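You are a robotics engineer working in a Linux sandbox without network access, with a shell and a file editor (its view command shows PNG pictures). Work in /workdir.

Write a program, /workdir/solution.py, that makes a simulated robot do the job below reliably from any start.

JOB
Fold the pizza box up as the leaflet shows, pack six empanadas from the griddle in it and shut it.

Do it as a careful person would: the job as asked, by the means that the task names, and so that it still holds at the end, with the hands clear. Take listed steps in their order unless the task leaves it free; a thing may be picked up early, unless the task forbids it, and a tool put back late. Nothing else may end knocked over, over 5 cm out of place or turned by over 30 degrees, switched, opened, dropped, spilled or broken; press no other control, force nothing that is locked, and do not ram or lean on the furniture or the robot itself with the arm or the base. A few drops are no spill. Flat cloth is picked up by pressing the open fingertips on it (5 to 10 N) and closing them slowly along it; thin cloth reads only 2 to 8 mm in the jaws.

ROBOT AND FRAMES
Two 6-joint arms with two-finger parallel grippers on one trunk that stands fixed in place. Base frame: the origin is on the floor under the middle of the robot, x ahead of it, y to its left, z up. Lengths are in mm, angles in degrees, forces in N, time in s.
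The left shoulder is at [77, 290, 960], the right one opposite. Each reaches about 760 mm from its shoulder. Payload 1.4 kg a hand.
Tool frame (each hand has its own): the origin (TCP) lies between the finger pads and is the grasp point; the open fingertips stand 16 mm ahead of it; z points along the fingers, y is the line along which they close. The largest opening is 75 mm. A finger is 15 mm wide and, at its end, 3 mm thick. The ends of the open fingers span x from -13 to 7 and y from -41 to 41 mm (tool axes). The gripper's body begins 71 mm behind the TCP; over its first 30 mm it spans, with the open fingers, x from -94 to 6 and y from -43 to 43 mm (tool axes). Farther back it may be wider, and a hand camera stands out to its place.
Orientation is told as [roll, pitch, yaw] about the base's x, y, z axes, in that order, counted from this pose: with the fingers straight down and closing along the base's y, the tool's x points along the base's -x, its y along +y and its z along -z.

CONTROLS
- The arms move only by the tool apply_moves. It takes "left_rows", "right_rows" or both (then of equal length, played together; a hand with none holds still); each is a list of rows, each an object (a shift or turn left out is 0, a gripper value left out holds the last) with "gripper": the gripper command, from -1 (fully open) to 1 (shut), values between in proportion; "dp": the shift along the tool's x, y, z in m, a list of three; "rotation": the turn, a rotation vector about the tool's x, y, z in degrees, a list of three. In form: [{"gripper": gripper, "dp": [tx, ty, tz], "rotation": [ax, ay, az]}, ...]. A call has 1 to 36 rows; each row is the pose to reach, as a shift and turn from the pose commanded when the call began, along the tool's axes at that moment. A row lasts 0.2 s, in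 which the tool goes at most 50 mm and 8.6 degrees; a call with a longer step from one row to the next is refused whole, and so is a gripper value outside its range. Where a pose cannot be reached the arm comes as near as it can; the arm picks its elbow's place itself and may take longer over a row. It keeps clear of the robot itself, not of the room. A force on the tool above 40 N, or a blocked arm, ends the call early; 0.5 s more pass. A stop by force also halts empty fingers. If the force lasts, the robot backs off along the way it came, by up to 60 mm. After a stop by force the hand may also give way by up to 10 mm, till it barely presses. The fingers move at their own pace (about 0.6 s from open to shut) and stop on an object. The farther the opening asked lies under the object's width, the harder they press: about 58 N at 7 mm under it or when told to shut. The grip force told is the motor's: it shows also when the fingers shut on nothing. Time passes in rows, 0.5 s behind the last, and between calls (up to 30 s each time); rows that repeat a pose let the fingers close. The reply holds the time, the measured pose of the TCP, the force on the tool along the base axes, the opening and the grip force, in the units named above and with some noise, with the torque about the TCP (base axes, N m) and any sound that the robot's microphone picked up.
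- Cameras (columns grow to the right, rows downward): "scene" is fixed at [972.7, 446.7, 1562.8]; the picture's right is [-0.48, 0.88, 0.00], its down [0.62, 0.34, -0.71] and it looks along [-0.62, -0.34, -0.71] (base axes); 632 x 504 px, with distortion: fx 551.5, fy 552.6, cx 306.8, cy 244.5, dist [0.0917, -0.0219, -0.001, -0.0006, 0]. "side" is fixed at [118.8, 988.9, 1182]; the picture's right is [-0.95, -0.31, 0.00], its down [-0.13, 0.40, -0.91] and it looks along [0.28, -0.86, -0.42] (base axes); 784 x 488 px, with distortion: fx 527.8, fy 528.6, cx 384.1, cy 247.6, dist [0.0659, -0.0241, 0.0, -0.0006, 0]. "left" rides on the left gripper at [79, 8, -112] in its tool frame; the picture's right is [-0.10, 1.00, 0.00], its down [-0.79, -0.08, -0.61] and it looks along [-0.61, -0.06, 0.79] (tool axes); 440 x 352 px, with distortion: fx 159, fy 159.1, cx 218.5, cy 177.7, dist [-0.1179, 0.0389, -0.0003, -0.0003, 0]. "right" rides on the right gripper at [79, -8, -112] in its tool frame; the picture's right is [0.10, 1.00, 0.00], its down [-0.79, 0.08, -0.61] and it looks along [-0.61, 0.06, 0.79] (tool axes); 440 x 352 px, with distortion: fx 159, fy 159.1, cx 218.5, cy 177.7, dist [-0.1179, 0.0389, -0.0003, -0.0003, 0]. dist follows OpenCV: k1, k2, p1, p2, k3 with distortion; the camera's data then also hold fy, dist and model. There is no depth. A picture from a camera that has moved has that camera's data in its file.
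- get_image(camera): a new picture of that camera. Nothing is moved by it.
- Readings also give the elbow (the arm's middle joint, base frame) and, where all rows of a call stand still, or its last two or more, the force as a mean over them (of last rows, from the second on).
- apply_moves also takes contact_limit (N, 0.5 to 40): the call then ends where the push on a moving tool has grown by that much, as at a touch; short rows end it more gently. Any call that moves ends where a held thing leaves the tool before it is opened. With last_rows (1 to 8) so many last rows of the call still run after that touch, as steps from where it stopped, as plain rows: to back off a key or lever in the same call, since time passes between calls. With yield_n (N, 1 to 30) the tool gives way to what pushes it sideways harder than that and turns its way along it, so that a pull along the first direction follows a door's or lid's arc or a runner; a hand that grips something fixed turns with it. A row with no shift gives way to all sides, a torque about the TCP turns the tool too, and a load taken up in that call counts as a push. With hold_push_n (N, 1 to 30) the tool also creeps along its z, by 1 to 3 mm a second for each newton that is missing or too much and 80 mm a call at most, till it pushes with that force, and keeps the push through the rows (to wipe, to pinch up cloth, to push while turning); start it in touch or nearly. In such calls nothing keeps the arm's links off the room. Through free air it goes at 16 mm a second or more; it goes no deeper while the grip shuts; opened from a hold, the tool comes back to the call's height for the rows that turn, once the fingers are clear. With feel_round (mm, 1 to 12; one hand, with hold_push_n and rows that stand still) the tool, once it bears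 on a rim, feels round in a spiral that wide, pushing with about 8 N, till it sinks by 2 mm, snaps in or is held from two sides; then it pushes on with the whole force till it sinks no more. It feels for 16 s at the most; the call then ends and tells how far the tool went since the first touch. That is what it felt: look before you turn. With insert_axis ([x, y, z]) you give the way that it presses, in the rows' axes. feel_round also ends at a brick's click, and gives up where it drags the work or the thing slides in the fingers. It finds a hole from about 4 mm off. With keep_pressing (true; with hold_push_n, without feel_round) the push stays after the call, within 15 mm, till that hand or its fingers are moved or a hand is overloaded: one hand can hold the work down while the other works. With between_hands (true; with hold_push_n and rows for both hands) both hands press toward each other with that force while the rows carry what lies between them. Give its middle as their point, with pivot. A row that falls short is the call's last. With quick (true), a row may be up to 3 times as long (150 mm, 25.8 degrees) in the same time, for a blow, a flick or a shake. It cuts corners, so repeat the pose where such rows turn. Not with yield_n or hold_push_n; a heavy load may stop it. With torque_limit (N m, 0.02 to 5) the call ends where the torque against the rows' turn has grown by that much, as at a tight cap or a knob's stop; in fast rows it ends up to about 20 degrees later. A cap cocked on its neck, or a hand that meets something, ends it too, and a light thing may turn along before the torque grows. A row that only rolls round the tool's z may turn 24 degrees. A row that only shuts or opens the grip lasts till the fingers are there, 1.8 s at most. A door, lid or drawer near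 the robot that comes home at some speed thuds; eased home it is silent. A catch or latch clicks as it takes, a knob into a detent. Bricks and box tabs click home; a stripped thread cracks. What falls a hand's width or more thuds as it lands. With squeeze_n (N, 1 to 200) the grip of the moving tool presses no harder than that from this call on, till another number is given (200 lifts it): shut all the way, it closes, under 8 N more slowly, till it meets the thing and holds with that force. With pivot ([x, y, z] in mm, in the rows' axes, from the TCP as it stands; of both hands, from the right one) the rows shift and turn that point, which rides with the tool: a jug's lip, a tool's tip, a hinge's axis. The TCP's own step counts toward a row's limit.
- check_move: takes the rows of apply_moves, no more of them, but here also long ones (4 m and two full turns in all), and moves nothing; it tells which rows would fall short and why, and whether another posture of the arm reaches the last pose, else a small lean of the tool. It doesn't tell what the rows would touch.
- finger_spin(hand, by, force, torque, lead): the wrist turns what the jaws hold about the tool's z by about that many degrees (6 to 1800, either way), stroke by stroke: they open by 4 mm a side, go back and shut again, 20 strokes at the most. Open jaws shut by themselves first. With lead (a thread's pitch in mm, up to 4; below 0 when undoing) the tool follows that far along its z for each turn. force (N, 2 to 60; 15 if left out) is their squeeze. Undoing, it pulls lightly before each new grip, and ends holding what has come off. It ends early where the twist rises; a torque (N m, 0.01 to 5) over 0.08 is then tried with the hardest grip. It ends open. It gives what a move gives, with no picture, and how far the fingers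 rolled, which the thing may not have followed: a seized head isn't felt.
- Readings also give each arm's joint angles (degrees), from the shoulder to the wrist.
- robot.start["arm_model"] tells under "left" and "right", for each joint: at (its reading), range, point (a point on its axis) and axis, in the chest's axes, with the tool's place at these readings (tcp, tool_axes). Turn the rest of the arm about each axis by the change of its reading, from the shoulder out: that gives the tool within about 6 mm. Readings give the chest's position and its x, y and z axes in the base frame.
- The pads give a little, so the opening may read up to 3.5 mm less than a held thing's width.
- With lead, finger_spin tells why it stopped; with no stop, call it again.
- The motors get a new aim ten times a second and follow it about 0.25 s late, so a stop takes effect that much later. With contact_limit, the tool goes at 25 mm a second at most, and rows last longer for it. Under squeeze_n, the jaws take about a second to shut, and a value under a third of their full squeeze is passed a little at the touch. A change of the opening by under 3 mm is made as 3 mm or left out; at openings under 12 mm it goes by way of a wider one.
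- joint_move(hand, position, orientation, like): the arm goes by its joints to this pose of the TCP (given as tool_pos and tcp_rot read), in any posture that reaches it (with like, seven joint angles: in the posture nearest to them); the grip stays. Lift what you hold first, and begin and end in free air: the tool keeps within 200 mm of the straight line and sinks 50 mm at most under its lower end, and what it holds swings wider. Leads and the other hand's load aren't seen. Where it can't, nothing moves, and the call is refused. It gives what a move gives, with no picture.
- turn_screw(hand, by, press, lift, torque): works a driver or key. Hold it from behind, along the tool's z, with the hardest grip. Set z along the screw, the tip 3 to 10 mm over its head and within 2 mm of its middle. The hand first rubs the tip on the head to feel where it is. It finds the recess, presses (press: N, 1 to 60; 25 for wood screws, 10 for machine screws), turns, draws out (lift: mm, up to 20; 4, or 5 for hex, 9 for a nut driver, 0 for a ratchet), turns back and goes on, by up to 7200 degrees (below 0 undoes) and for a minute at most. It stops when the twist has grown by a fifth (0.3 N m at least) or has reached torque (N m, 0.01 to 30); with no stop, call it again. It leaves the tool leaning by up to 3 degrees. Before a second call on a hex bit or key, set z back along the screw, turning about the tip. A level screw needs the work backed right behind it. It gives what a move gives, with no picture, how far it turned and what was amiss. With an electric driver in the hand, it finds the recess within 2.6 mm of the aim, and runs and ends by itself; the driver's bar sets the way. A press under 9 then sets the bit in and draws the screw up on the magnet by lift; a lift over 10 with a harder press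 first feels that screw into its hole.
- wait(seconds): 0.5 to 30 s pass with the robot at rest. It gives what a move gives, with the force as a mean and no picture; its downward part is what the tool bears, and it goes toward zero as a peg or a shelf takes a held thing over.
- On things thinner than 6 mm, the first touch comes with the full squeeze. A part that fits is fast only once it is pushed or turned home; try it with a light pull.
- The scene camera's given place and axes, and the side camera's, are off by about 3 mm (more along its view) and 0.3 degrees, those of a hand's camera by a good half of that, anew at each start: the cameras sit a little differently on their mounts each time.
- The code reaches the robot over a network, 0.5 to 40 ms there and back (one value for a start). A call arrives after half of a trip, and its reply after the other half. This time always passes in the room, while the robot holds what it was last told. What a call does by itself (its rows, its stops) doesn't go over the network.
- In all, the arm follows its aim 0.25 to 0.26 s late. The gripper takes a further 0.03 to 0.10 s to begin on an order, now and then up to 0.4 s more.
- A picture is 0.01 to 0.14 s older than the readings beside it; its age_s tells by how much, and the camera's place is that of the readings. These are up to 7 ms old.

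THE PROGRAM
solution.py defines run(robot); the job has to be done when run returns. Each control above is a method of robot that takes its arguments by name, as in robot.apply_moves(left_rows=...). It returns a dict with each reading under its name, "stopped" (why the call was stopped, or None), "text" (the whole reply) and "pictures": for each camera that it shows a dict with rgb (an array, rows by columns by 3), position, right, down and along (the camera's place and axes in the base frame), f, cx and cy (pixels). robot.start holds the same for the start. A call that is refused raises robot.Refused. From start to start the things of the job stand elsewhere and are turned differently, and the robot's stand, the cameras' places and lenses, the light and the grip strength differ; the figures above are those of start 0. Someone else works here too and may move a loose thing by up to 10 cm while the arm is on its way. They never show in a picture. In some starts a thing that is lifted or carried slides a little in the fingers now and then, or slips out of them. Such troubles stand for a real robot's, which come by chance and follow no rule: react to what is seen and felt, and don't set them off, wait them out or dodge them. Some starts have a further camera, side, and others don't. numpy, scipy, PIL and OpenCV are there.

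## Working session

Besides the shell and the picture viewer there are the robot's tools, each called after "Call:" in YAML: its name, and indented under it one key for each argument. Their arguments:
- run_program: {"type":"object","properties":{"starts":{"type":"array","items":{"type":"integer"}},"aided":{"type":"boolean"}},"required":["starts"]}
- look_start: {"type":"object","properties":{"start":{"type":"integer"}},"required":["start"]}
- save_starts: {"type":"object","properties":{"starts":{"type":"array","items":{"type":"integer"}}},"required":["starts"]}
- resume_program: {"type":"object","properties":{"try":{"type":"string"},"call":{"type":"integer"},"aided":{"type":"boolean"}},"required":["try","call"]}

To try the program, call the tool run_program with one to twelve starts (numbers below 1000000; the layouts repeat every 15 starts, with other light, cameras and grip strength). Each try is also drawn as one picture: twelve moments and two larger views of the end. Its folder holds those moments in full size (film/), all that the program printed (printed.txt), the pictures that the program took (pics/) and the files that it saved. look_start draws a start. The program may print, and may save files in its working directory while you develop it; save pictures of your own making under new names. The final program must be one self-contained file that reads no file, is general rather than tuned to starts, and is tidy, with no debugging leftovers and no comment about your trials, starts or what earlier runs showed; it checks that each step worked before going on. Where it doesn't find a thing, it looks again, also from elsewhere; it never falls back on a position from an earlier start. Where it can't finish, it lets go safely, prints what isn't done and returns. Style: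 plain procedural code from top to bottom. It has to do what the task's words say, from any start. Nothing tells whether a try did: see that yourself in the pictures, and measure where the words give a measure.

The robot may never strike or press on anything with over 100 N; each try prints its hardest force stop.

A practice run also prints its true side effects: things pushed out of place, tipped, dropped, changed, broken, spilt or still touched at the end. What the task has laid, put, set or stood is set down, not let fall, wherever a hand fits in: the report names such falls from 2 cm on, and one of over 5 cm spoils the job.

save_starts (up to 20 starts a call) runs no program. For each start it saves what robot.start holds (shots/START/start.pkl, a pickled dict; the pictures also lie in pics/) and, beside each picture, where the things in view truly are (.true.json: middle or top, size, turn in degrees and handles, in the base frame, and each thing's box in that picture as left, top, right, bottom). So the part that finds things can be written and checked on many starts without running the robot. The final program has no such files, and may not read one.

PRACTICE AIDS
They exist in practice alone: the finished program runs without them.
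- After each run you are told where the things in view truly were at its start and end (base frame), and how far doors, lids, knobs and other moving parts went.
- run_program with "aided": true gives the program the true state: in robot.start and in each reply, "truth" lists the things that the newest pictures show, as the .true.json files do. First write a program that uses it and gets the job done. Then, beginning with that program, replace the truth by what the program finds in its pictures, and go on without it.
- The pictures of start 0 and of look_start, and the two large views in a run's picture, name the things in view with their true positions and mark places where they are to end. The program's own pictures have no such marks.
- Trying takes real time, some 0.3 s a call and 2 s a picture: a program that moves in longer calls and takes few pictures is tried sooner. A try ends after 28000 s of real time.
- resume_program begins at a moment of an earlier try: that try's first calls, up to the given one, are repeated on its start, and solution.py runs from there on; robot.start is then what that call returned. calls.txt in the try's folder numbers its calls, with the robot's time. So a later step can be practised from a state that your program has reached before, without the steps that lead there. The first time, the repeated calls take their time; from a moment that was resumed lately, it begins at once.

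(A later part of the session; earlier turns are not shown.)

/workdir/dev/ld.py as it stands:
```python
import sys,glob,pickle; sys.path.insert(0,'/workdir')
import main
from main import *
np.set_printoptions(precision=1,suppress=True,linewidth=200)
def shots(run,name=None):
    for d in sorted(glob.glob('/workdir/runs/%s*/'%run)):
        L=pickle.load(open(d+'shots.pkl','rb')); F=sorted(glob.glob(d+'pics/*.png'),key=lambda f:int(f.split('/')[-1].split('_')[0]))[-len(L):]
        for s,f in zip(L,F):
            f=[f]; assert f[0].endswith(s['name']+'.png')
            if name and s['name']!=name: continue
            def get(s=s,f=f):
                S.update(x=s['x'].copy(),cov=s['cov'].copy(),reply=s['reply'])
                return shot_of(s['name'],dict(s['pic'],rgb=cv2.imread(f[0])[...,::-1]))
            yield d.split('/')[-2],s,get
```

Call:
run_program:
  starts: [24,22,25,29,32]
  aided: true

```text
start 24: the program ran to its end; ended at 341 s after 225 calls; force stops 0; side effects: wj empanada4 was dropped, not set down; wj empanada5 was dropped, not set down; empanada was let fall 5 cm into its place; empanada was let fall 5 cm into its place; picture: runs/103_start24/film.png
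truly, at the start (base frame, mm): pizza box middle [411.0, 106.0, 741.0], turned -20.0 degrees; empanada middle [531.0, -257.0, 757.0], turned 174.0 degrees; pizza box inside top [412.0, 108.0, 743.0], turned -20.0 degrees; empanada middle [634.0, -263.0, 757.0], turned -179.0 degrees; empanada middle [428.0, -252.0, 757.0], turned -178.0 degrees; empanada middle [432.0, -174.0, 757.0], turned 175.0 degrees; empanada middle [535.0, -180.0, 757.0], turned -177.0 degrees; empanada middle [638.0, -185.0, 757.0], turned 172.0 degrees; pizza box left front ear middle [248.0, 31.0, 741.0], turned to -0.0 degrees (shut 90.0, open 0.0); pizza box left side middle [292.0, 151.0, 741.0], turned to 0.0 degrees (shut 90.0, open 0.0); pizza box front wall middle [367.0, -13.0, 741.0], turned to -0.0 degrees (shut 90.0, open 0.0); pizza box wall top middle [357.0, -40.0, 741.0], turned to -0.0 degrees (shut 90.0, open 0.0); pizza box inner wall middle [347.0, -67.0, 741.0], turned to 0.0 degrees (shut 90.0, open 0.0); pizza box left back ear middle [336.0, 269.0, 741.0], turned to 0.0 degrees (shut 90.0, open 0.0); pizza box right front ear middle [486.0, -57.0, 741.0], turned to -0.0 degrees (shut 90.0, open 0.0); pizza box back wall middle [455.0, 226.0, 741.0], turned to -0.0 degrees (shut 90.0, open 0.0)
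truly, at the end (base frame, mm): pizza box middle [411.0, 107.0, 741.0], turned -20.0 degrees; empanada middle [421.0, -255.0, 757.0], turned -177.0 degrees; pizza box inside top [412.0, 108.0, 743.0], turned -20.0 degrees; empanada middle [456.0, 95.0, 756.0], turned 161.0 degrees; empanada middle [438.0, 47.0, 756.0], turned 161.0 degrees; empanada middle [527.0, -184.0, 757.0], turned -172.0 degrees; empanada middle [372.0, 123.0, 756.0], turned 162.0 degrees; empanada middle [434.0, -362.0, 753.0], turned 163.0 degrees; griddle middle [533.0, -217.0, 745.0], turned 87.0 degrees; pizza box right front ear middle [486.0, -57.0, 742.0], turned to 0.0 degrees (shut 90.0, open 0.0); pizza box left lid wing middle [389.0, 384.0, 741.0], turned to 0.0 degrees (shut 90.0, open 0.0); pizza box inner wall middle [347.0, -66.0, 742.0], turned to -0.0 degrees (shut 90.0, open 0.0); pizza box wall top middle [357.0, -40.0, 742.0], turned to -0.0 degrees (shut 90.0, open 0.0); pizza box left back ear middle [336.0, 270.0, 741.0], turned to 0.0 degrees (shut 90.0, open 0.0); pizza box right side middle [530.0, 63.0, 741.0], turned to 0.0 degrees (shut 90.0, open 0.0); pizza box front wall middle [367.0, -13.0, 741.0], turned to 0.0 degrees (shut 90.0, open 0.0)
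truly, parts that move: pizza box left front ear turns from 90 (shut) to 0 (open) degrees: -0 at the start, -0 to -0 on the way, 0 at the end; pizza box left side turns from 90 (shut) to 0 (open) degrees: 0 at the start, 0 to 0 on the way, 0 at the end; pizza box front wall turns from 90 (shut) to 0 (open) degrees: -0 at the start, -0 to -0 on the way, 0 at the end; pizza box wall top turns from 90 (shut) to 0 (open) degrees: -0 at the start, -0 to -0 on the way, -0 at the end; pizza box inner wall turns from 90 (shut) to 0 (open) degrees: 0 at the start, 0 to 0 on the way, -0 at the end; pizza box left back ear turns from 90 (shut) to 0 (open) degrees: 0 at the start, 0 to 0 on the way, 0 at the end; pizza box right front ear turns from 90 (shut) to 0 (open) degrees: -0 at the start, -0 to -0 on the way, 0 at the end; pizza box back wall turns from 90 (shut) to 0 (open) degrees: -0 at the start, -0 to -0 on the way, 0 at the end
FAILED out of reach of the right arm

start 22: the program ran to its end; ended at 339 s after 219 calls; force stops 1, the hardest at 40 N; side effects: wj empanada1 was dropped, not set down; wj empanada5 was dropped, not set down; wj empanada6 was dropped, not set down; empanada was let fall 5 cm into its place; empanada was let fall 5 cm into its place; empanada was let fall 5 cm into its place; picture: runs/103_start22/film.png
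truly, at the start (base frame, mm): pizza box middle [421.0, 233.0, 741.0], turned -3.0 degrees; empanada middle [461.0, -321.0, 757.0], turned 119.0 degrees; pizza box inside top [422.0, 235.0, 743.0], turned -3.0 degrees; empanada middle [375.0, -134.0, 757.0], turned 120.0 degrees; empanada middle [445.0, -101.0, 757.0], turned 113.0 degrees; empanada middle [532.0, -288.0, 757.0], turned 110.0 degrees; empanada middle [489.0, -195.0, 757.0], turned 121.0 degrees; empanada middle [418.0, -228.0, 757.0], turned 112.0 degrees; pizza box left front ear middle [287.0, 113.0, 741.0], turned to -0.0 degrees (shut 90.0, open 0.0); griddle middle [455.0, -211.0, 745.0], turned 25.0 degrees; pizza box wall top middle [412.0, 77.0, 741.0], turned to -0.0 degrees (shut 90.0, open 0.0); pizza box inner wall middle [410.0, 49.0, 741.0], turned to -0.0 degrees (shut 90.0, open 0.0); pizza box front wall middle [414.0, 106.0, 741.0], turned to -0.0 degrees (shut 90.0, open 0.0); pizza box left side middle [295.0, 241.0, 741.0], turned to 0.0 degrees (shut 90.0, open 0.0); sponge middle [310.0, -540.0, 836.0], turned 0.0 degrees; pizza box right front ear middle [541.0, 98.0, 741.0], turned to -0.0 degrees (shut 90.0, open 0.0)
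truly, at the end (base frame, mm): pizza box middle [421.0, 233.0, 741.0], turned -3.0 degrees; empanada middle [373.0, -134.0, 757.0], turned 120.0 degrees; pizza box inside top [422.0, 235.0, 743.0], turned -3.0 degrees; empanada middle [443.0, -102.0, 757.0], turned 113.0 degrees; empanada middle [474.0, -295.0, 757.0], turned 118.0 degrees; empanada middle [429.0, -420.0, 753.0], turned 153.0 degrees; empanada middle [487.0, -196.0, 757.0], turned 121.0 degrees; empanada middle [415.0, -229.0, 757.0], turned 112.0 degrees; griddle middle [454.0, -211.0, 745.0], turned 25.0 degrees; pizza box left lid wing middle [320.0, 492.0, 741.0], turned to 0.0 degrees (shut 90.0, open 0.0); pizza box left back ear middle [302.0, 367.0, 741.0], turned to 0.0 degrees (shut 90.0, open 0.0); pizza box lid middle [436.0, 482.0, 741.0], turned to 0.0 degrees (shut 90.0, open 0.0); pizza box back wall middle [429.0, 360.0, 741.0], turned to -0.0 degrees (shut 90.0, open 0.0); pizza box left side middle [295.0, 241.0, 741.0], turned to 0.0 degrees (shut 90.0, open 0.0); pizza box lid flap middle [443.0, 599.0, 741.0], turned to 0.0 degrees (shut 90.0, open 0.0); pizza box inner wall middle [410.0, 49.0, 741.0], turned to -0.0 degrees (shut 90.0, open 0.0)
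truly, parts that move: pizza box left front ear turns from 90 (shut) to 0 (open) degrees: -0 at the start, -0 to -0 on the way, -0 at the end; pizza box wall top turns from 90 (shut) to 0 (open) degrees: -0 at the start, -0 to -0 on the way, -0 at the end; pizza box inner wall turns from 90 (shut) to 0 (open) degrees: -0 at the start, -0 to -0 on the way, -0 at the end; pizza box front wall turns from 90 (shut) to 0 (open) degrees: -0 at the start, -0 to -0 on the way, -0 at the end; pizza box left side turns from 90 (shut) to 0 (open) degrees: 0 at the start, 0 to 0 on the way, 0 at the end; pizza box right front ear turns from 90 (shut) to 0 (open) degrees: -0 at the start, -0 to -0 on the way, -0 at the end; pizza box back wall turns from 90 (shut) to 0 (open) degrees: -0 at the start, -0 to -0 on the way, -0 at the end; pizza box right side turns from 90 (shut) to 0 (open) degrees: 0 at the start, 0 to 0 on the way, 0 at the end
FAILED out of reach of the right arm

start 25: the program ran to its end; ended at 328 s after 222 calls; force stops 0; side effects: wj empanada1 was dropped, not set down; wj empanada3 was dropped, not set down; wj empanada5 was dropped, not set down; wj empanada4 was dropped, not set down; wj empanada2 was dropped, not set down; empanada was let fall 5 cm into its place; picture: runs/103_start25/film.png
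truly, at the start (base frame, mm): pizza box middle [428.0, 163.0, 741.0], turned -3.0 degrees; empanada middle [453.0, -306.0, 757.0], turned -1.0 degrees; pizza box inside top [428.0, 165.0, 743.0], turned -3.0 degrees; empanada middle [448.0, -228.0, 757.0], turned 8.0 degrees; empanada middle [551.0, -221.0, 757.0], turned 1.0 degrees; empanada middle [659.0, -293.0, 757.0], turned 2.0 degrees; empanada middle [556.0, -299.0, 757.0], turned 10.0 degrees; empanada middle [654.0, -215.0, 757.0], turned 9.0 degrees; pizza box left front ear middle [296.0, 42.0, 741.0], turned to -0.0 degrees (shut 90.0, open 0.0); pizza box left side middle [301.0, 169.0, 741.0], turned to 0.0 degrees (shut 90.0, open 0.0); pizza box front wall middle [422.0, 36.0, 741.0], turned to -0.0 degrees (shut 90.0, open 0.0); pizza box wall top middle [421.0, 7.0, 741.0], turned to -0.0 degrees (shut 90.0, open 0.0); pizza box inner wall middle [420.0, -21.0, 741.0], turned to 0.0 degrees (shut 90.0, open 0.0); pizza box left back ear middle [307.0, 296.0, 741.0], turned to 0.0 degrees (shut 90.0, open 0.0); pizza box right front ear middle [549.0, 30.0, 741.0], turned to -0.0 degrees (shut 90.0, open 0.0); pizza box back wall middle [434.0, 290.0, 741.0], turned to -0.0 degrees (shut 90.0, open 0.0)
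truly, at the end (base frame, mm): pizza box middle [428.0, 163.0, 741.0], turned -3.0 degrees; empanada middle [444.0, -228.0, 757.0], turned 7.0 degrees; pizza box inside top [428.0, 165.0, 743.0], turned -3.0 degrees; empanada middle [450.0, -306.0, 757.0], turned -1.0 degrees; empanada middle [545.0, -223.0, 757.0], turned 1.0 degrees; empanada middle [554.0, -300.0, 757.0], turned 10.0 degrees; empanada middle [650.0, -215.0, 757.0], turned 9.0 degrees; empanada middle [418.0, -404.0, 753.0], turned -1.0 degrees; griddle middle [554.0, -262.0, 745.0], turned -86.0 degrees; pizza box left lid wing middle [323.0, 421.0, 741.0], turned to 0.0 degrees (shut 90.0, open 0.0); pizza box inner wall middle [420.0, -21.0, 741.0], turned to 0.0 degrees (shut 90.0, open 0.0); pizza box left back ear middle [307.0, 296.0, 741.0], turned to 0.0 degrees (shut 90.0, open 0.0); pizza box right front ear middle [549.0, 30.0, 741.0], turned to -0.0 degrees (shut 90.0, open 0.0); pizza box lid middle [440.0, 412.0, 741.0], turned to 0.0 degrees (shut 90.0, open 0.0); pizza box wall top middle [421.0, 7.0, 741.0], turned to -0.0 degrees (shut 90.0, open 0.0); pizza box lid flap middle [445.0, 530.0, 741.0], turned to 0.0 degrees (shut 90.0, open 0.0)
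truly, parts that move: pizza box left front ear turns from 90 (shut) to 0 (open) degrees: -0 at the start, -0 to -0 on the way, -0 at the end; pizza box left side turns from 90 (shut) to 0 (open) degrees: 0 at the start, 0 to 0 on the way, 0 at the end; pizza box front wall turns from 90 (shut) to 0 (open) degrees: -0 at the start, -0 to -0 on the way, -0 at the end; pizza box wall top turns from 90 (shut) to 0 (open) degrees: -0 at the start, -0 to -0 on the way, -0 at the end; pizza box inner wall turns from 90 (shut) to 0 (open) degrees: 0 at the start, 0 to 0 on the way, 0 at the end; pizza box left back ear turns from 90 (shut) to 0 (open) degrees: 0 at the start, 0 to 0 on the way, 0 at the end; pizza box right front ear turns from 90 (shut) to 0 (open) degrees: -0 at the start, -0 to -0 on the way, -0 at the end; pizza box back wall turns from 90 (shut) to 0 (open) degrees: -0 at the start, -0 to -0 on the way, -0 at the end
FAILED out of reach of the right arm

start 29: the program ran to its end; ended at 306 s after 201 calls; force stops 0; side effects: wj empanada2 was dropped, not set down; empanada was let fall 5 cm into its place; empanada was let fall 4 cm into its place; empanada was let fall 4 cm into its place; picture: runs/103_start29/film.png
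truly, at the start (base frame, mm): pizza box middle [398.0, 209.0, 741.0], turned 14.0 degrees; empanada middle [624.0, -249.0, 757.0], turned -19.0 degrees; pizza box inside top [398.0, 211.0, 743.0], turned 14.0 degrees; empanada middle [549.0, -144.0, 757.0], turned -20.0 degrees; empanada middle [526.0, -219.0, 757.0], turned -11.0 degrees; empanada middle [647.0, -175.0, 757.0], turned -12.0 degrees; empanada middle [428.0, -188.0, 757.0], turned -22.0 degrees; empanada middle [451.0, -114.0, 757.0], turned -13.0 degrees; sponge middle [310.0, -540.0, 836.0], turned 0.0 degrees; pastry ball middle [310.0, -670.0, 836.0], turned 83.0 degrees; pastry ball middle [380.0, -670.0, 836.0], turned 41.0 degrees; pizza box left front ear middle [306.0, 55.0, 741.0], turned to -0.0 degrees (shut 90.0, open 0.0); pizza box left side middle [275.0, 178.0, 741.0], turned to 0.0 degrees (shut 90.0, open 0.0); pestle middle [190.0, -750.0, 890.0], turned 0.0 degrees; pizza box front wall middle [429.0, 86.0, 741.0], turned to -0.0 degrees (shut 90.0, open 0.0); pizza box wall top middle [436.0, 58.0, 741.0], turned to -0.0 degrees (shut 90.0, open 0.0)
truly, at the end (base frame, mm): pizza box middle [398.0, 209.0, 741.0], turned 14.0 degrees; empanada middle [423.0, -190.0, 757.0], turned -23.0 degrees; pizza box inside top [398.0, 211.0, 743.0], turned 14.0 degrees; empanada middle [447.0, -116.0, 757.0], turned -13.0 degrees; empanada middle [521.0, -219.0, 757.0], turned -11.0 degrees; empanada middle [354.0, 199.0, 756.0], turned 13.0 degrees; empanada middle [424.0, -345.0, 753.0], turned 10.0 degrees; empanada middle [551.0, -175.0, 757.0], turned -21.0 degrees; griddle middle [537.0, -183.0, 745.0], turned -107.0 degrees; pizza box left lid wing middle [223.0, 426.0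, 741.0], turned to -0.0 degrees (shut 90.0, open 0.0); pizza box lid middle [338.0, 451.0, 741.0], turned to -0.0 degrees (shut 90.0, open 0.0); pizza box lid flap middle [309.0, 565.0, 741.0], turned to 0.0 degrees (shut 90.0, open 0.0); pizza box left back ear middle [244.0, 301.0, 742.0], turned to 0.0 degrees (shut 90.0, open 0.0); pizza box back wall middle [367.0, 333.0, 741.0], turned to -0.0 degrees (shut 90.0, open 0.0); pizza box right lid wing middle [451.0, 483.0, 741.0], turned to 0.0 degrees (shut 90.0, open 0.0); pizza box inner wall middle [443.0, 30.0, 741.0], turned to -0.0 degrees (shut 90.0, open 0.0)
truly, parts that move: pizza box left front ear turns from 90 (shut) to 0 (open) degrees: -0 at the start, -0 to -0 on the way, 0 at the end; pizza box left side turns from 90 (shut) to 0 (open) degrees: 0 at the start, 0 to 0 on the way, 0 at the end; pizza box front wall turns from 90 (shut) to 0 (open) degrees: -0 at the start, -0 to -0 on the way, 0 at the end; pizza box wall top turns from 90 (shut) to 0 (open) degrees: -0 at the start, -0 to -0 on the way, -0 at the end; pizza box inner wall turns from 90 (shut) to 0 (open) degrees: -0 at the start, -0 to -0 on the way, -0 at the end; pizza box right side turns from 90 (shut) to 0 (open) degrees: 0 at the start, 0 to 0 on the way, -0 at the end; pizza box back wall turns from 90 (shut) to 0 (open) degrees: -0 at the start, -0 to -0 on the way, -0 at the end; pizza box right front ear turns from 90 (shut) to 0 (open) degrees: -0 at the start, -0 to -0 on the way, -0 at the end
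FAILED out of reach of the right arm

start 32: the program ran to its end; ended at 279 s after 177 calls; force stops 0; side effects: none; picture: runs/103_start32/film.png
truly, at the start (base frame, mm): pizza box middle [396.0, 88.0, 741.0], turned 26.0 degrees; empanada middle [447.0, -205.0, 757.0], turned 10.0 degrees; pizza box inside top [395.0, 90.0, 743.0], turned 26.0 degrees; empanada middle [454.0, -283.0, 757.0], turned 3.0 degrees; empanada middle [242.0, -224.0, 757.0], turned 9.0 degrees; empanada middle [345.0, -214.0, 757.0], turned 2.0 degrees; empanada middle [351.0, -292.0, 757.0], turned 11.0 degrees; empanada middle [249.0, -301.0, 757.0], turned 0.0 degrees; pizza box left side middle [282.0, 31.0, 741.0], turned to 0.0 degrees (shut 90.0, open 0.0); pizza box left front ear middle [339.0, -83.0, 741.0], turned to -0.0 degrees (shut 90.0, open 0.0); griddle middle [348.0, -255.0, 745.0], turned -85.0 degrees; pizza box left back ear middle [226.0, 145.0, 741.0], turned to 0.0 degrees (shut 90.0, open 0.0); pizza box front wall middle [453.0, -26.0, 741.0], turned to -0.0 degrees (shut 90.0, open 0.0); pizza box back wall middle [339.0, 202.0, 741.0], turned to -0.0 degrees (shut 90.0, open 0.0); pizza box wall top middle [465.0, -52.0, 741.0], turned to -0.0 degrees (shut 90.0, open 0.0); pizza box inner wall middle [478.0, -77.0, 741.0], turned to 0.0 degrees (shut 90.0, open 0.0)
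truly, at the end (base frame, mm): pizza box middle [396.0, 88.0, 741.0], turned 26.0 degrees; empanada middle [460.0, 65.0, 756.0], turned 26.0 degrees; pizza box inside top [395.0, 90.0, 743.0], turned 26.0 degrees; empanada middle [332.0, 118.0, 756.0], turned 25.0 degrees; empanada middle [354.0, 72.0, 756.0], turned 26.0 degrees; empanada middle [422.0, -395.0, 753.0], turned 29.0 degrees; empanada middle [242.0, -224.0, 757.0], turned 9.0 degrees; empanada middle [249.0, -301.0, 757.0], turned 0.0 degrees; pizza box inner wall middle [478.0, -77.0, 741.0], turned to -0.0 degrees (shut 90.0, open 0.0); pizza box lid flap middle [232.0, 417.0, 741.0], turned to 0.0 degrees (shut 90.0, open 0.0); pizza box wall top middle [465.0, -52.0, 741.0], turned to -0.0 degrees (shut 90.0, open 0.0); pizza box front wall middle [453.0, -26.0, 741.0], turned to 0.0 degrees (shut 90.0, open 0.0); griddle middle [348.0, -255.0, 745.0], turned -85.0 degrees; pizza box lid middle [285.0, 311.0, 741.0], turned to -0.0 degrees (shut 90.0, open 0.0); pizza box right lid wing middle [388.0, 367.0, 741.0], turned to 0.0 degrees (shut 90.0, open 0.0); pizza box leaflet middle [702.0, 26.0, 873.0], turned -91.0 degrees
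truly, parts that move: pizza box left side turns from 90 (shut) to 0 (open) degrees: 0 at the start, 0 to 0 on the way, 0 at the end; pizza box left front ear turns from 90 (shut) to 0 (open) degrees: -0 at the start, -0 to -0 on the way, 0 at the end; pizza box left back ear turns from 90 (shut) to 0 (open) degrees: 0 at the start, 0 to 0 on the way, 0 at the end; pizza box front wall turns from 90 (shut) to 0 (open) degrees: -0 at the start, -0 to -0 on the way, 0 at the end; pizza box back wall turns from 90 (shut) to 0 (open) degrees: -0 at the start, -0 to -0 on the way, 0 at the end; pizza box wall top turns from 90 (shut) to 0 (open) degrees: -0 at the start, -0 to -0 on the way, -0 at the end; pizza box inner wall turns from 90 (shut) to 0 (open) degrees: 0 at the start, 0 to 0 on the way, -0 at the end; pizza box right side turns from 90 (shut) to 0 (open) degrees: 0 at the start, 0 to 0 on the way, 0 at the end
FAILED out of reach of the right arm
```

```bash
cd /workdir; ./sm 103 '^(RES|!!)' 200
```

```text
#### 103_start22
RES seen 0.85 0.57 0.74 0.63 0.77 0.76
RES pick [ 374. -134.  118.] -30 room 20
RES grips 52 z9 40.6/3.6 40.1/4.9 40.7/3.4 40.1/4.9 40.7/3.8 40.1/4.9
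!! pack_one out of reach of the right arm
!! out of reach of the right arm
RES pick [ 417. -228.  112.] -30 room 29
RES grips 62 z9 40.1/4.2 39.9/5.3 41.2/1.9 39.9/5.7 40.6/4.3 41.1/2.7
!! pack_one stopped in row 1 (right hand): the held thing left the tool; the commanded pose is now the measured 
!! stopped in row 1 (right hand): the held thing left the tool; the commanded pose is now the measured one
RES pick [ 445. -101.  111.] -30 room 29
RES grips 55 z11 40.7/3.5 40.5/3.9 40.0/5.5 40.1/4.4 40.3/4.2 40.8/3.1
!! pack_one out of reach of the right arm
!! out of reach of the right arm
RES pick [ 460. -322.  120.] -30 room 56
RES grips 52 z10 40.1/5.0 40.1/4.5 40.3/4.3 40.8/2.9 40.1/4.9 41.0/2.6
!! pack_one out of reach of the right arm
!! out of reach of the right arm
RES pick [ 488. -195.  119.] -30 room 36
RES grips 62 z10 41.4/1.7 40.9/3.1 40.6/3.4 41.0/3.0 40.7/3.0 41.1/2.6
!! pack_one stopped in row 1 (right hand): the held thing left the tool; the commanded pose is now the measured 
!! stopped in row 1 (right hand): the held thing left the tool; the commanded pose is now the measured one
RES pick [ 531. -289.  111.] -30 room 42
RES grips 55 z9 40.3/4.2 40.3/5.1 40.3/4.2 40.8/3.1 40.6/3.2 40.6/3.5
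!! pack_one stopped in row 6 (right hand): the force on the tool passed its limit at 40 N (the readings are from
!! stopped in row 6 (right hand): the force on the tool passed its limit at 40 N (the readings are from after the stop); the commanded pose is now the measured one
RES left [array([   0.8,  371. , -131.5,  118. ]), array([   0.7,  487.4, -194.9,  120.2]), array([   0.7,  443.6, -100.4,  110.4]), array([   0.7,  411.6, -224.9,  107.5]), array([   0.6,  474.5, -29
!!!! out of reach of the right arm
#### 103_start24
RES seen 0.44 0.59 0.73 0.75 0.48 0.51
RES pick [ 421. -259. -179.] -30 room 39
RES grips 52 z10 39.8/5.7 40.0/5.2 40.2/4.3 40.2/4.2 40.8/3.4 40.0/4.6
!! pack_one out of reach of the right arm
!! out of reach of the right arm
RES pick [ 427. -181.  175.] -30 room 47
RES grips 62 z10 40.8/3.3 40.6/3.6 41.2/2.4 39.8/5.1 40.6/3.7 40.4/4.2
RES put [ 1. -2.] 0 756.0
RES pick [ 526. -266.  174.] -30 room 67
RES grips 55 z9 40.8/2.6 40.2/4.7 40.8/2.8 40.0/5.2 40.8/3.2 40.8/3.1
RES put [1. 1.] 1 756.0
RES pick [ 530. -188. -177.] -30 room 72
RES grips 52 z11 40.8/2.7 40.6/3.9 40.0/5.6 40.6/3.6 40.4/4.2 41.2/2.7
!! pack_one out of reach of the right arm
!! out of reach of the right arm
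RES pick [ 627. -272.  178.] -30 room 48
RES grips 62 z9 39.8/5.3 40.6/3.5 41.0/2.9 40.8/3.8 40.8/3.1 40.0/5.0
RES put [ 3. -0.] 2 756.0
RES pick [ 631. -193.  170.] -30 room 39
RES grips 55 z9 39.8/5.6 41.0/2.7 40.2/4.8 40.8/3.1 40.8/3.7 40.2/4.9
RES put [3. 1.] 3 753.0
RES left [array([   0.7,  522.2, -192.5, -172.6]), array([   0.5,  414.8, -259.9, -176.4])]
!!!! out of reach of the right arm
#### 103_start25
RES seen 0.75 0.77 0.76 0.77 0.44 0.47
RES pick [ 454. -229.    6.] -30 room 50
RES grips 52 z10 40.9/2.8 40.3/4.7 40.3/4.4 40.3/4.8 40.9/2.9 40.0/4.8
!! pack_one out of reach of the right arm
!! out of reach of the right arm
RES pick [ 459. -308.   -4.] -30 room 50
RES grips 62 z10 40.6/3.4 41.2/2.9 40.6/3.6 40.6/3.6 40.9/3.7 40.6/4.2
!! pack_one out of reach of the right arm
!! out of reach of the right arm
RES pick [ 557. -223.   -1.] -30 room 69
RES grips 55 z11 40.3/4.0 40.3/4.3 40.9/2.9 40.0/4.9 40.6/3.6 40.0/4.9
!! pack_one out of reach of the right arm
!! out of reach of the right arm
RES pick [ 562. -302.    5.] -30 room 69
RES grips 52 z10 40.3/4.7 40.6/3.2 40.0/5.0 40.6/3.6 40.0/5.0 40.6/4.3
!! pack_one out of reach of the right arm
!! out of reach of the right arm
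RES pick [ 656. -217.    8.] -32 room 30
RES grips 62 z11 40.3/4.1 40.9/3.1 41.2/2.2 40.9/3.5 41.2/2.5 39.7/6.4
!! pack_one out of reach of the right arm
!! out of reach of the right arm
RES pick [ 662. -296.   -3.] -32 room 30
RES grips 55 z10 40.0/4.9 40.3/4.7 40.6/3.6 40.6/4.5 40.9/3.3 40.3/5.1
RES put [5. 0.] 2 753.0
RES left [array([   0.7,  455.7, -308.5,   -3.6]), array([   0.7,  559.5, -302.4,    5.7]), array([   0.7,  550.8, -223.2,   -0.6]), array([   0.7,  450.1, -228.7,    5.7]), array([   0.5,  653.1, -21
!!!! out of reach of the right arm
#### 103_start29
RES seen 0.55 0.71 0.70 0.72 0.48 0.54
RES pick [ 429. -193.  -22.] -30 room 51
RES grips 52 z11 41.4/2.2 41.0/2.8 40.3/4.5 41.0/3.5 40.7/3.4 40.6/3.9
!! pack_one out of reach of the right arm
!! out of reach of the right arm
RES pick [ 452. -118.  -12.] -30 room 64
RES grips 62 z11 41.0/2.8 40.8/3.4 40.6/3.8 41.0/3.0 40.8/3.8 41.3/2.3
!! pack_one out of reach of the right arm
!! out of reach of the right arm
RES pick [ 527. -224.  -11.] -30 room 72
RES grips 55 z10 40.9/3.2 40.7/3.2 40.2/5.1 40.9/3.4 40.3/4.8 40.4/4.5
!! pack_one out of reach of the right arm
!! out of reach of the right arm
RES pick [ 551. -150.  -19.] -30 room 59
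RES put [  14. -379.] -27 757.0
RES pick [ 624. -256.  -17.] -30 room 42
RES grips 62 z11 40.6/3.7 40.2/4.9 40.8/2.6 41.3/2.5 40.9/3.2 41.4/2.6
RES put [-0. -1.] -1 756.0
RES pick [ 648. -181.  -10.] -32 room 28
RES grips 55 z9 41.0/3.2 40.7/3.8 40.6/3.9 40.2/5.0 40.9/3.2 40.7/3.3
RES put [4. 2.] -4 753.0
RES left [array([   0.7,  447.8, -120.6,  -12.6]), array([   0.7,  552.5, -179.2,  -20.8]), array([   0.7,  522.5, -226. ,  -12.3]), array([   0.5,  422.4, -194.7,  -19.6])]
!!!! out of reach of the right arm
#### 103_start32
RES seen 0.39 0.40 0.75 0.75 0.67 0.68
RES pick [ 241. -224.   11.] -32 room 1
!! pack_one a move fell short
!! a move fell short
RES pick [ 249. -302.    1.] -32 room -2
!! pack_one a move fell short
!! a move fell short
RES pick [ 345. -214.    2.] -30 room 26
RES grips 55 z9 40.6/3.6 40.2/5.0 41.0/3.7 40.3/5.2 40.3/4.4 41.0/3.7
RES put [ 2. -1.] 0 756.0
RES pick [ 353. -292.   10.] -30 room 24
RES grips 52 z9 40.3/5.2 41.0/3.2 40.3/5.2 40.3/4.3 40.5/3.9 40.2/5.8
RES put [ 0. -0.] 0 756.0
RES pick [ 449. -206.    9.] -30 room 51
RES grips 62 z11 40.8/4.0 41.3/2.3 41.0/3.9 40.6/4.2 41.3/2.8 41.0/3.1
RES put [0. 2.] 0 756.0
RES pick [ 457. -285.    1.] -30 room 50
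RES grips 55 z10 40.2/5.4 40.3/4.3 41.0/3.3 40.3/5.0 40.3/4.2 40.5/4.3
RES put [8. 0.] 3 753.0
RES left [array([   0.4,  249.4, -302.7,    1. ]), array([   0.4,  241.8, -223.8,    9.6])]
!!!! out of reach of the right arm
```

```bash
cd /workdir; grep -n -B3 -A6 "left the tool" runs/103_start22/log.txt | cut -c1-200 | head -34; grep -A8 "def shelf" dev/clear.py; python3 - <<'E'
import sys; sys.path.insert(0,'/workdir/dev')
from ld import *
for d,s,get in shots('103_start22','right'):
    print(s['n'],[(*[round(a) for a in t['centre']],round(t['yaw'])) for t in s['T'] if t['name']=='empanada' and t['centre'][1]<-150 and t['centre'][0]<500]) if s['n']>80 and s['n']<200 else None
E
```

```text
108-97 pack_one:1389 r[9,-472,9][46,-454,9] F[-1,-2,0] w41/2 
109-98 pack_one:1389 
110-RES grips 62 z9 40.1/4.2 39.9/5.3 41.2/1.9 39.9/5.7 40.6/4.3 41.1/2.7
111:99 pack_one:1390 r[5,-474,12][42,-456,12] F[2,4,41] w41/3  stopped in row 1 (right hand): the held thing left the tool; the commanded pose is now the measured one
112:!! pack_one stopped in row 1 (right hand): the held thing left the tool; the commanded pose is now the measured 
113:!! stopped in row 1 (right hand): the held thing left the tool; the commanded pose is now the measured one
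114-100 back_off/take_aim:603 
115-101 back_off:828 l[-159,169,228][-164,243,228] F[0,0,0] w75/0 
116-102 back_off/take_aim:603 
117-103 back_off:828 r[-7,-480,94][52,-452,92] F[1,2,2] w66/0 
118-RES pick [ 445. -101.  111.] -30 room 29
119-== pack_one [ 45. -48.] 
--
201-178 pack_one:1389 r[79,-439,9][113,-416,10] F[1,0,0] w41/2 
202-179 pack_one:1389 
203-RES grips 62 z10 41.4/1.7 40.9/3.1 40.6/3.4 41.0/3.0 40.7/3.0 41.1/2.6
204:180 pack_one:1390 r[76,-440,10][110,-417,9] F[9,8,30] w41/3  stopped in row 1 (right hand): the held thing left the tool; the commanded pose is now the measured one
205:!! pack_one stopped in row 1 (right hand): the held thing left the tool; the commanded pose is now the measured 
206:!! stopped in row 1 (right hand): the held thing left the tool; the commanded pose is now the measured one
207-181 back_off/take_aim:603 
208-182 back_off:828 l[-159,169,228][-164,243,228] F[0,0,0] w75/0 
209-183 back_off/take_aim:603 
210-184 back_off:828 r[63,-447,93][118,-411,92] F[6,3,2] w66/0 
211-RES pick [ 531. -289.  111.] -30 room 42
212-== pack_one [  41.1 -651.1] 
def shelf(P,r=RAD,y=(155,855,790)):
    d=np.stack([P[...,0]-y[0],P[...,2]-y[1],y[2]-P[...,2],abs(P[...,1])-440],-1)
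    return (np.linalg.norm(np.maximum(d,0),axis=-1)+np.minimum(d.max(-1),0)-r[KIND]).min(-1)
if __name__=='__main__':
    O=pickle.load(open('../runs/035_start6/chk.pkl','rb')); A=[];Sh=[];SN=[]
    for W,t in O:
        m=[(int(k),w) for k,w in re.findall(r'\(row (\d+): ([^;]*);',t)]
        k,w=min(m) if m else (32,'')
        if k==1: continue
106 [(461, -321, 757, 119), (489, -195, 757, 121), (416, -229, 757, 112)]
133 [(477, -295, 757, 118), (489, -195, 757, 121), (416, -229, 757, 112)]
160 [(474, -295, 757, 118), (489, -195, 757, 121), (416, -229, 757, 112)]
187 [(474, -295, 757, 118), (487, -196, 757, 121), (415, -229, 757, 112)]
```

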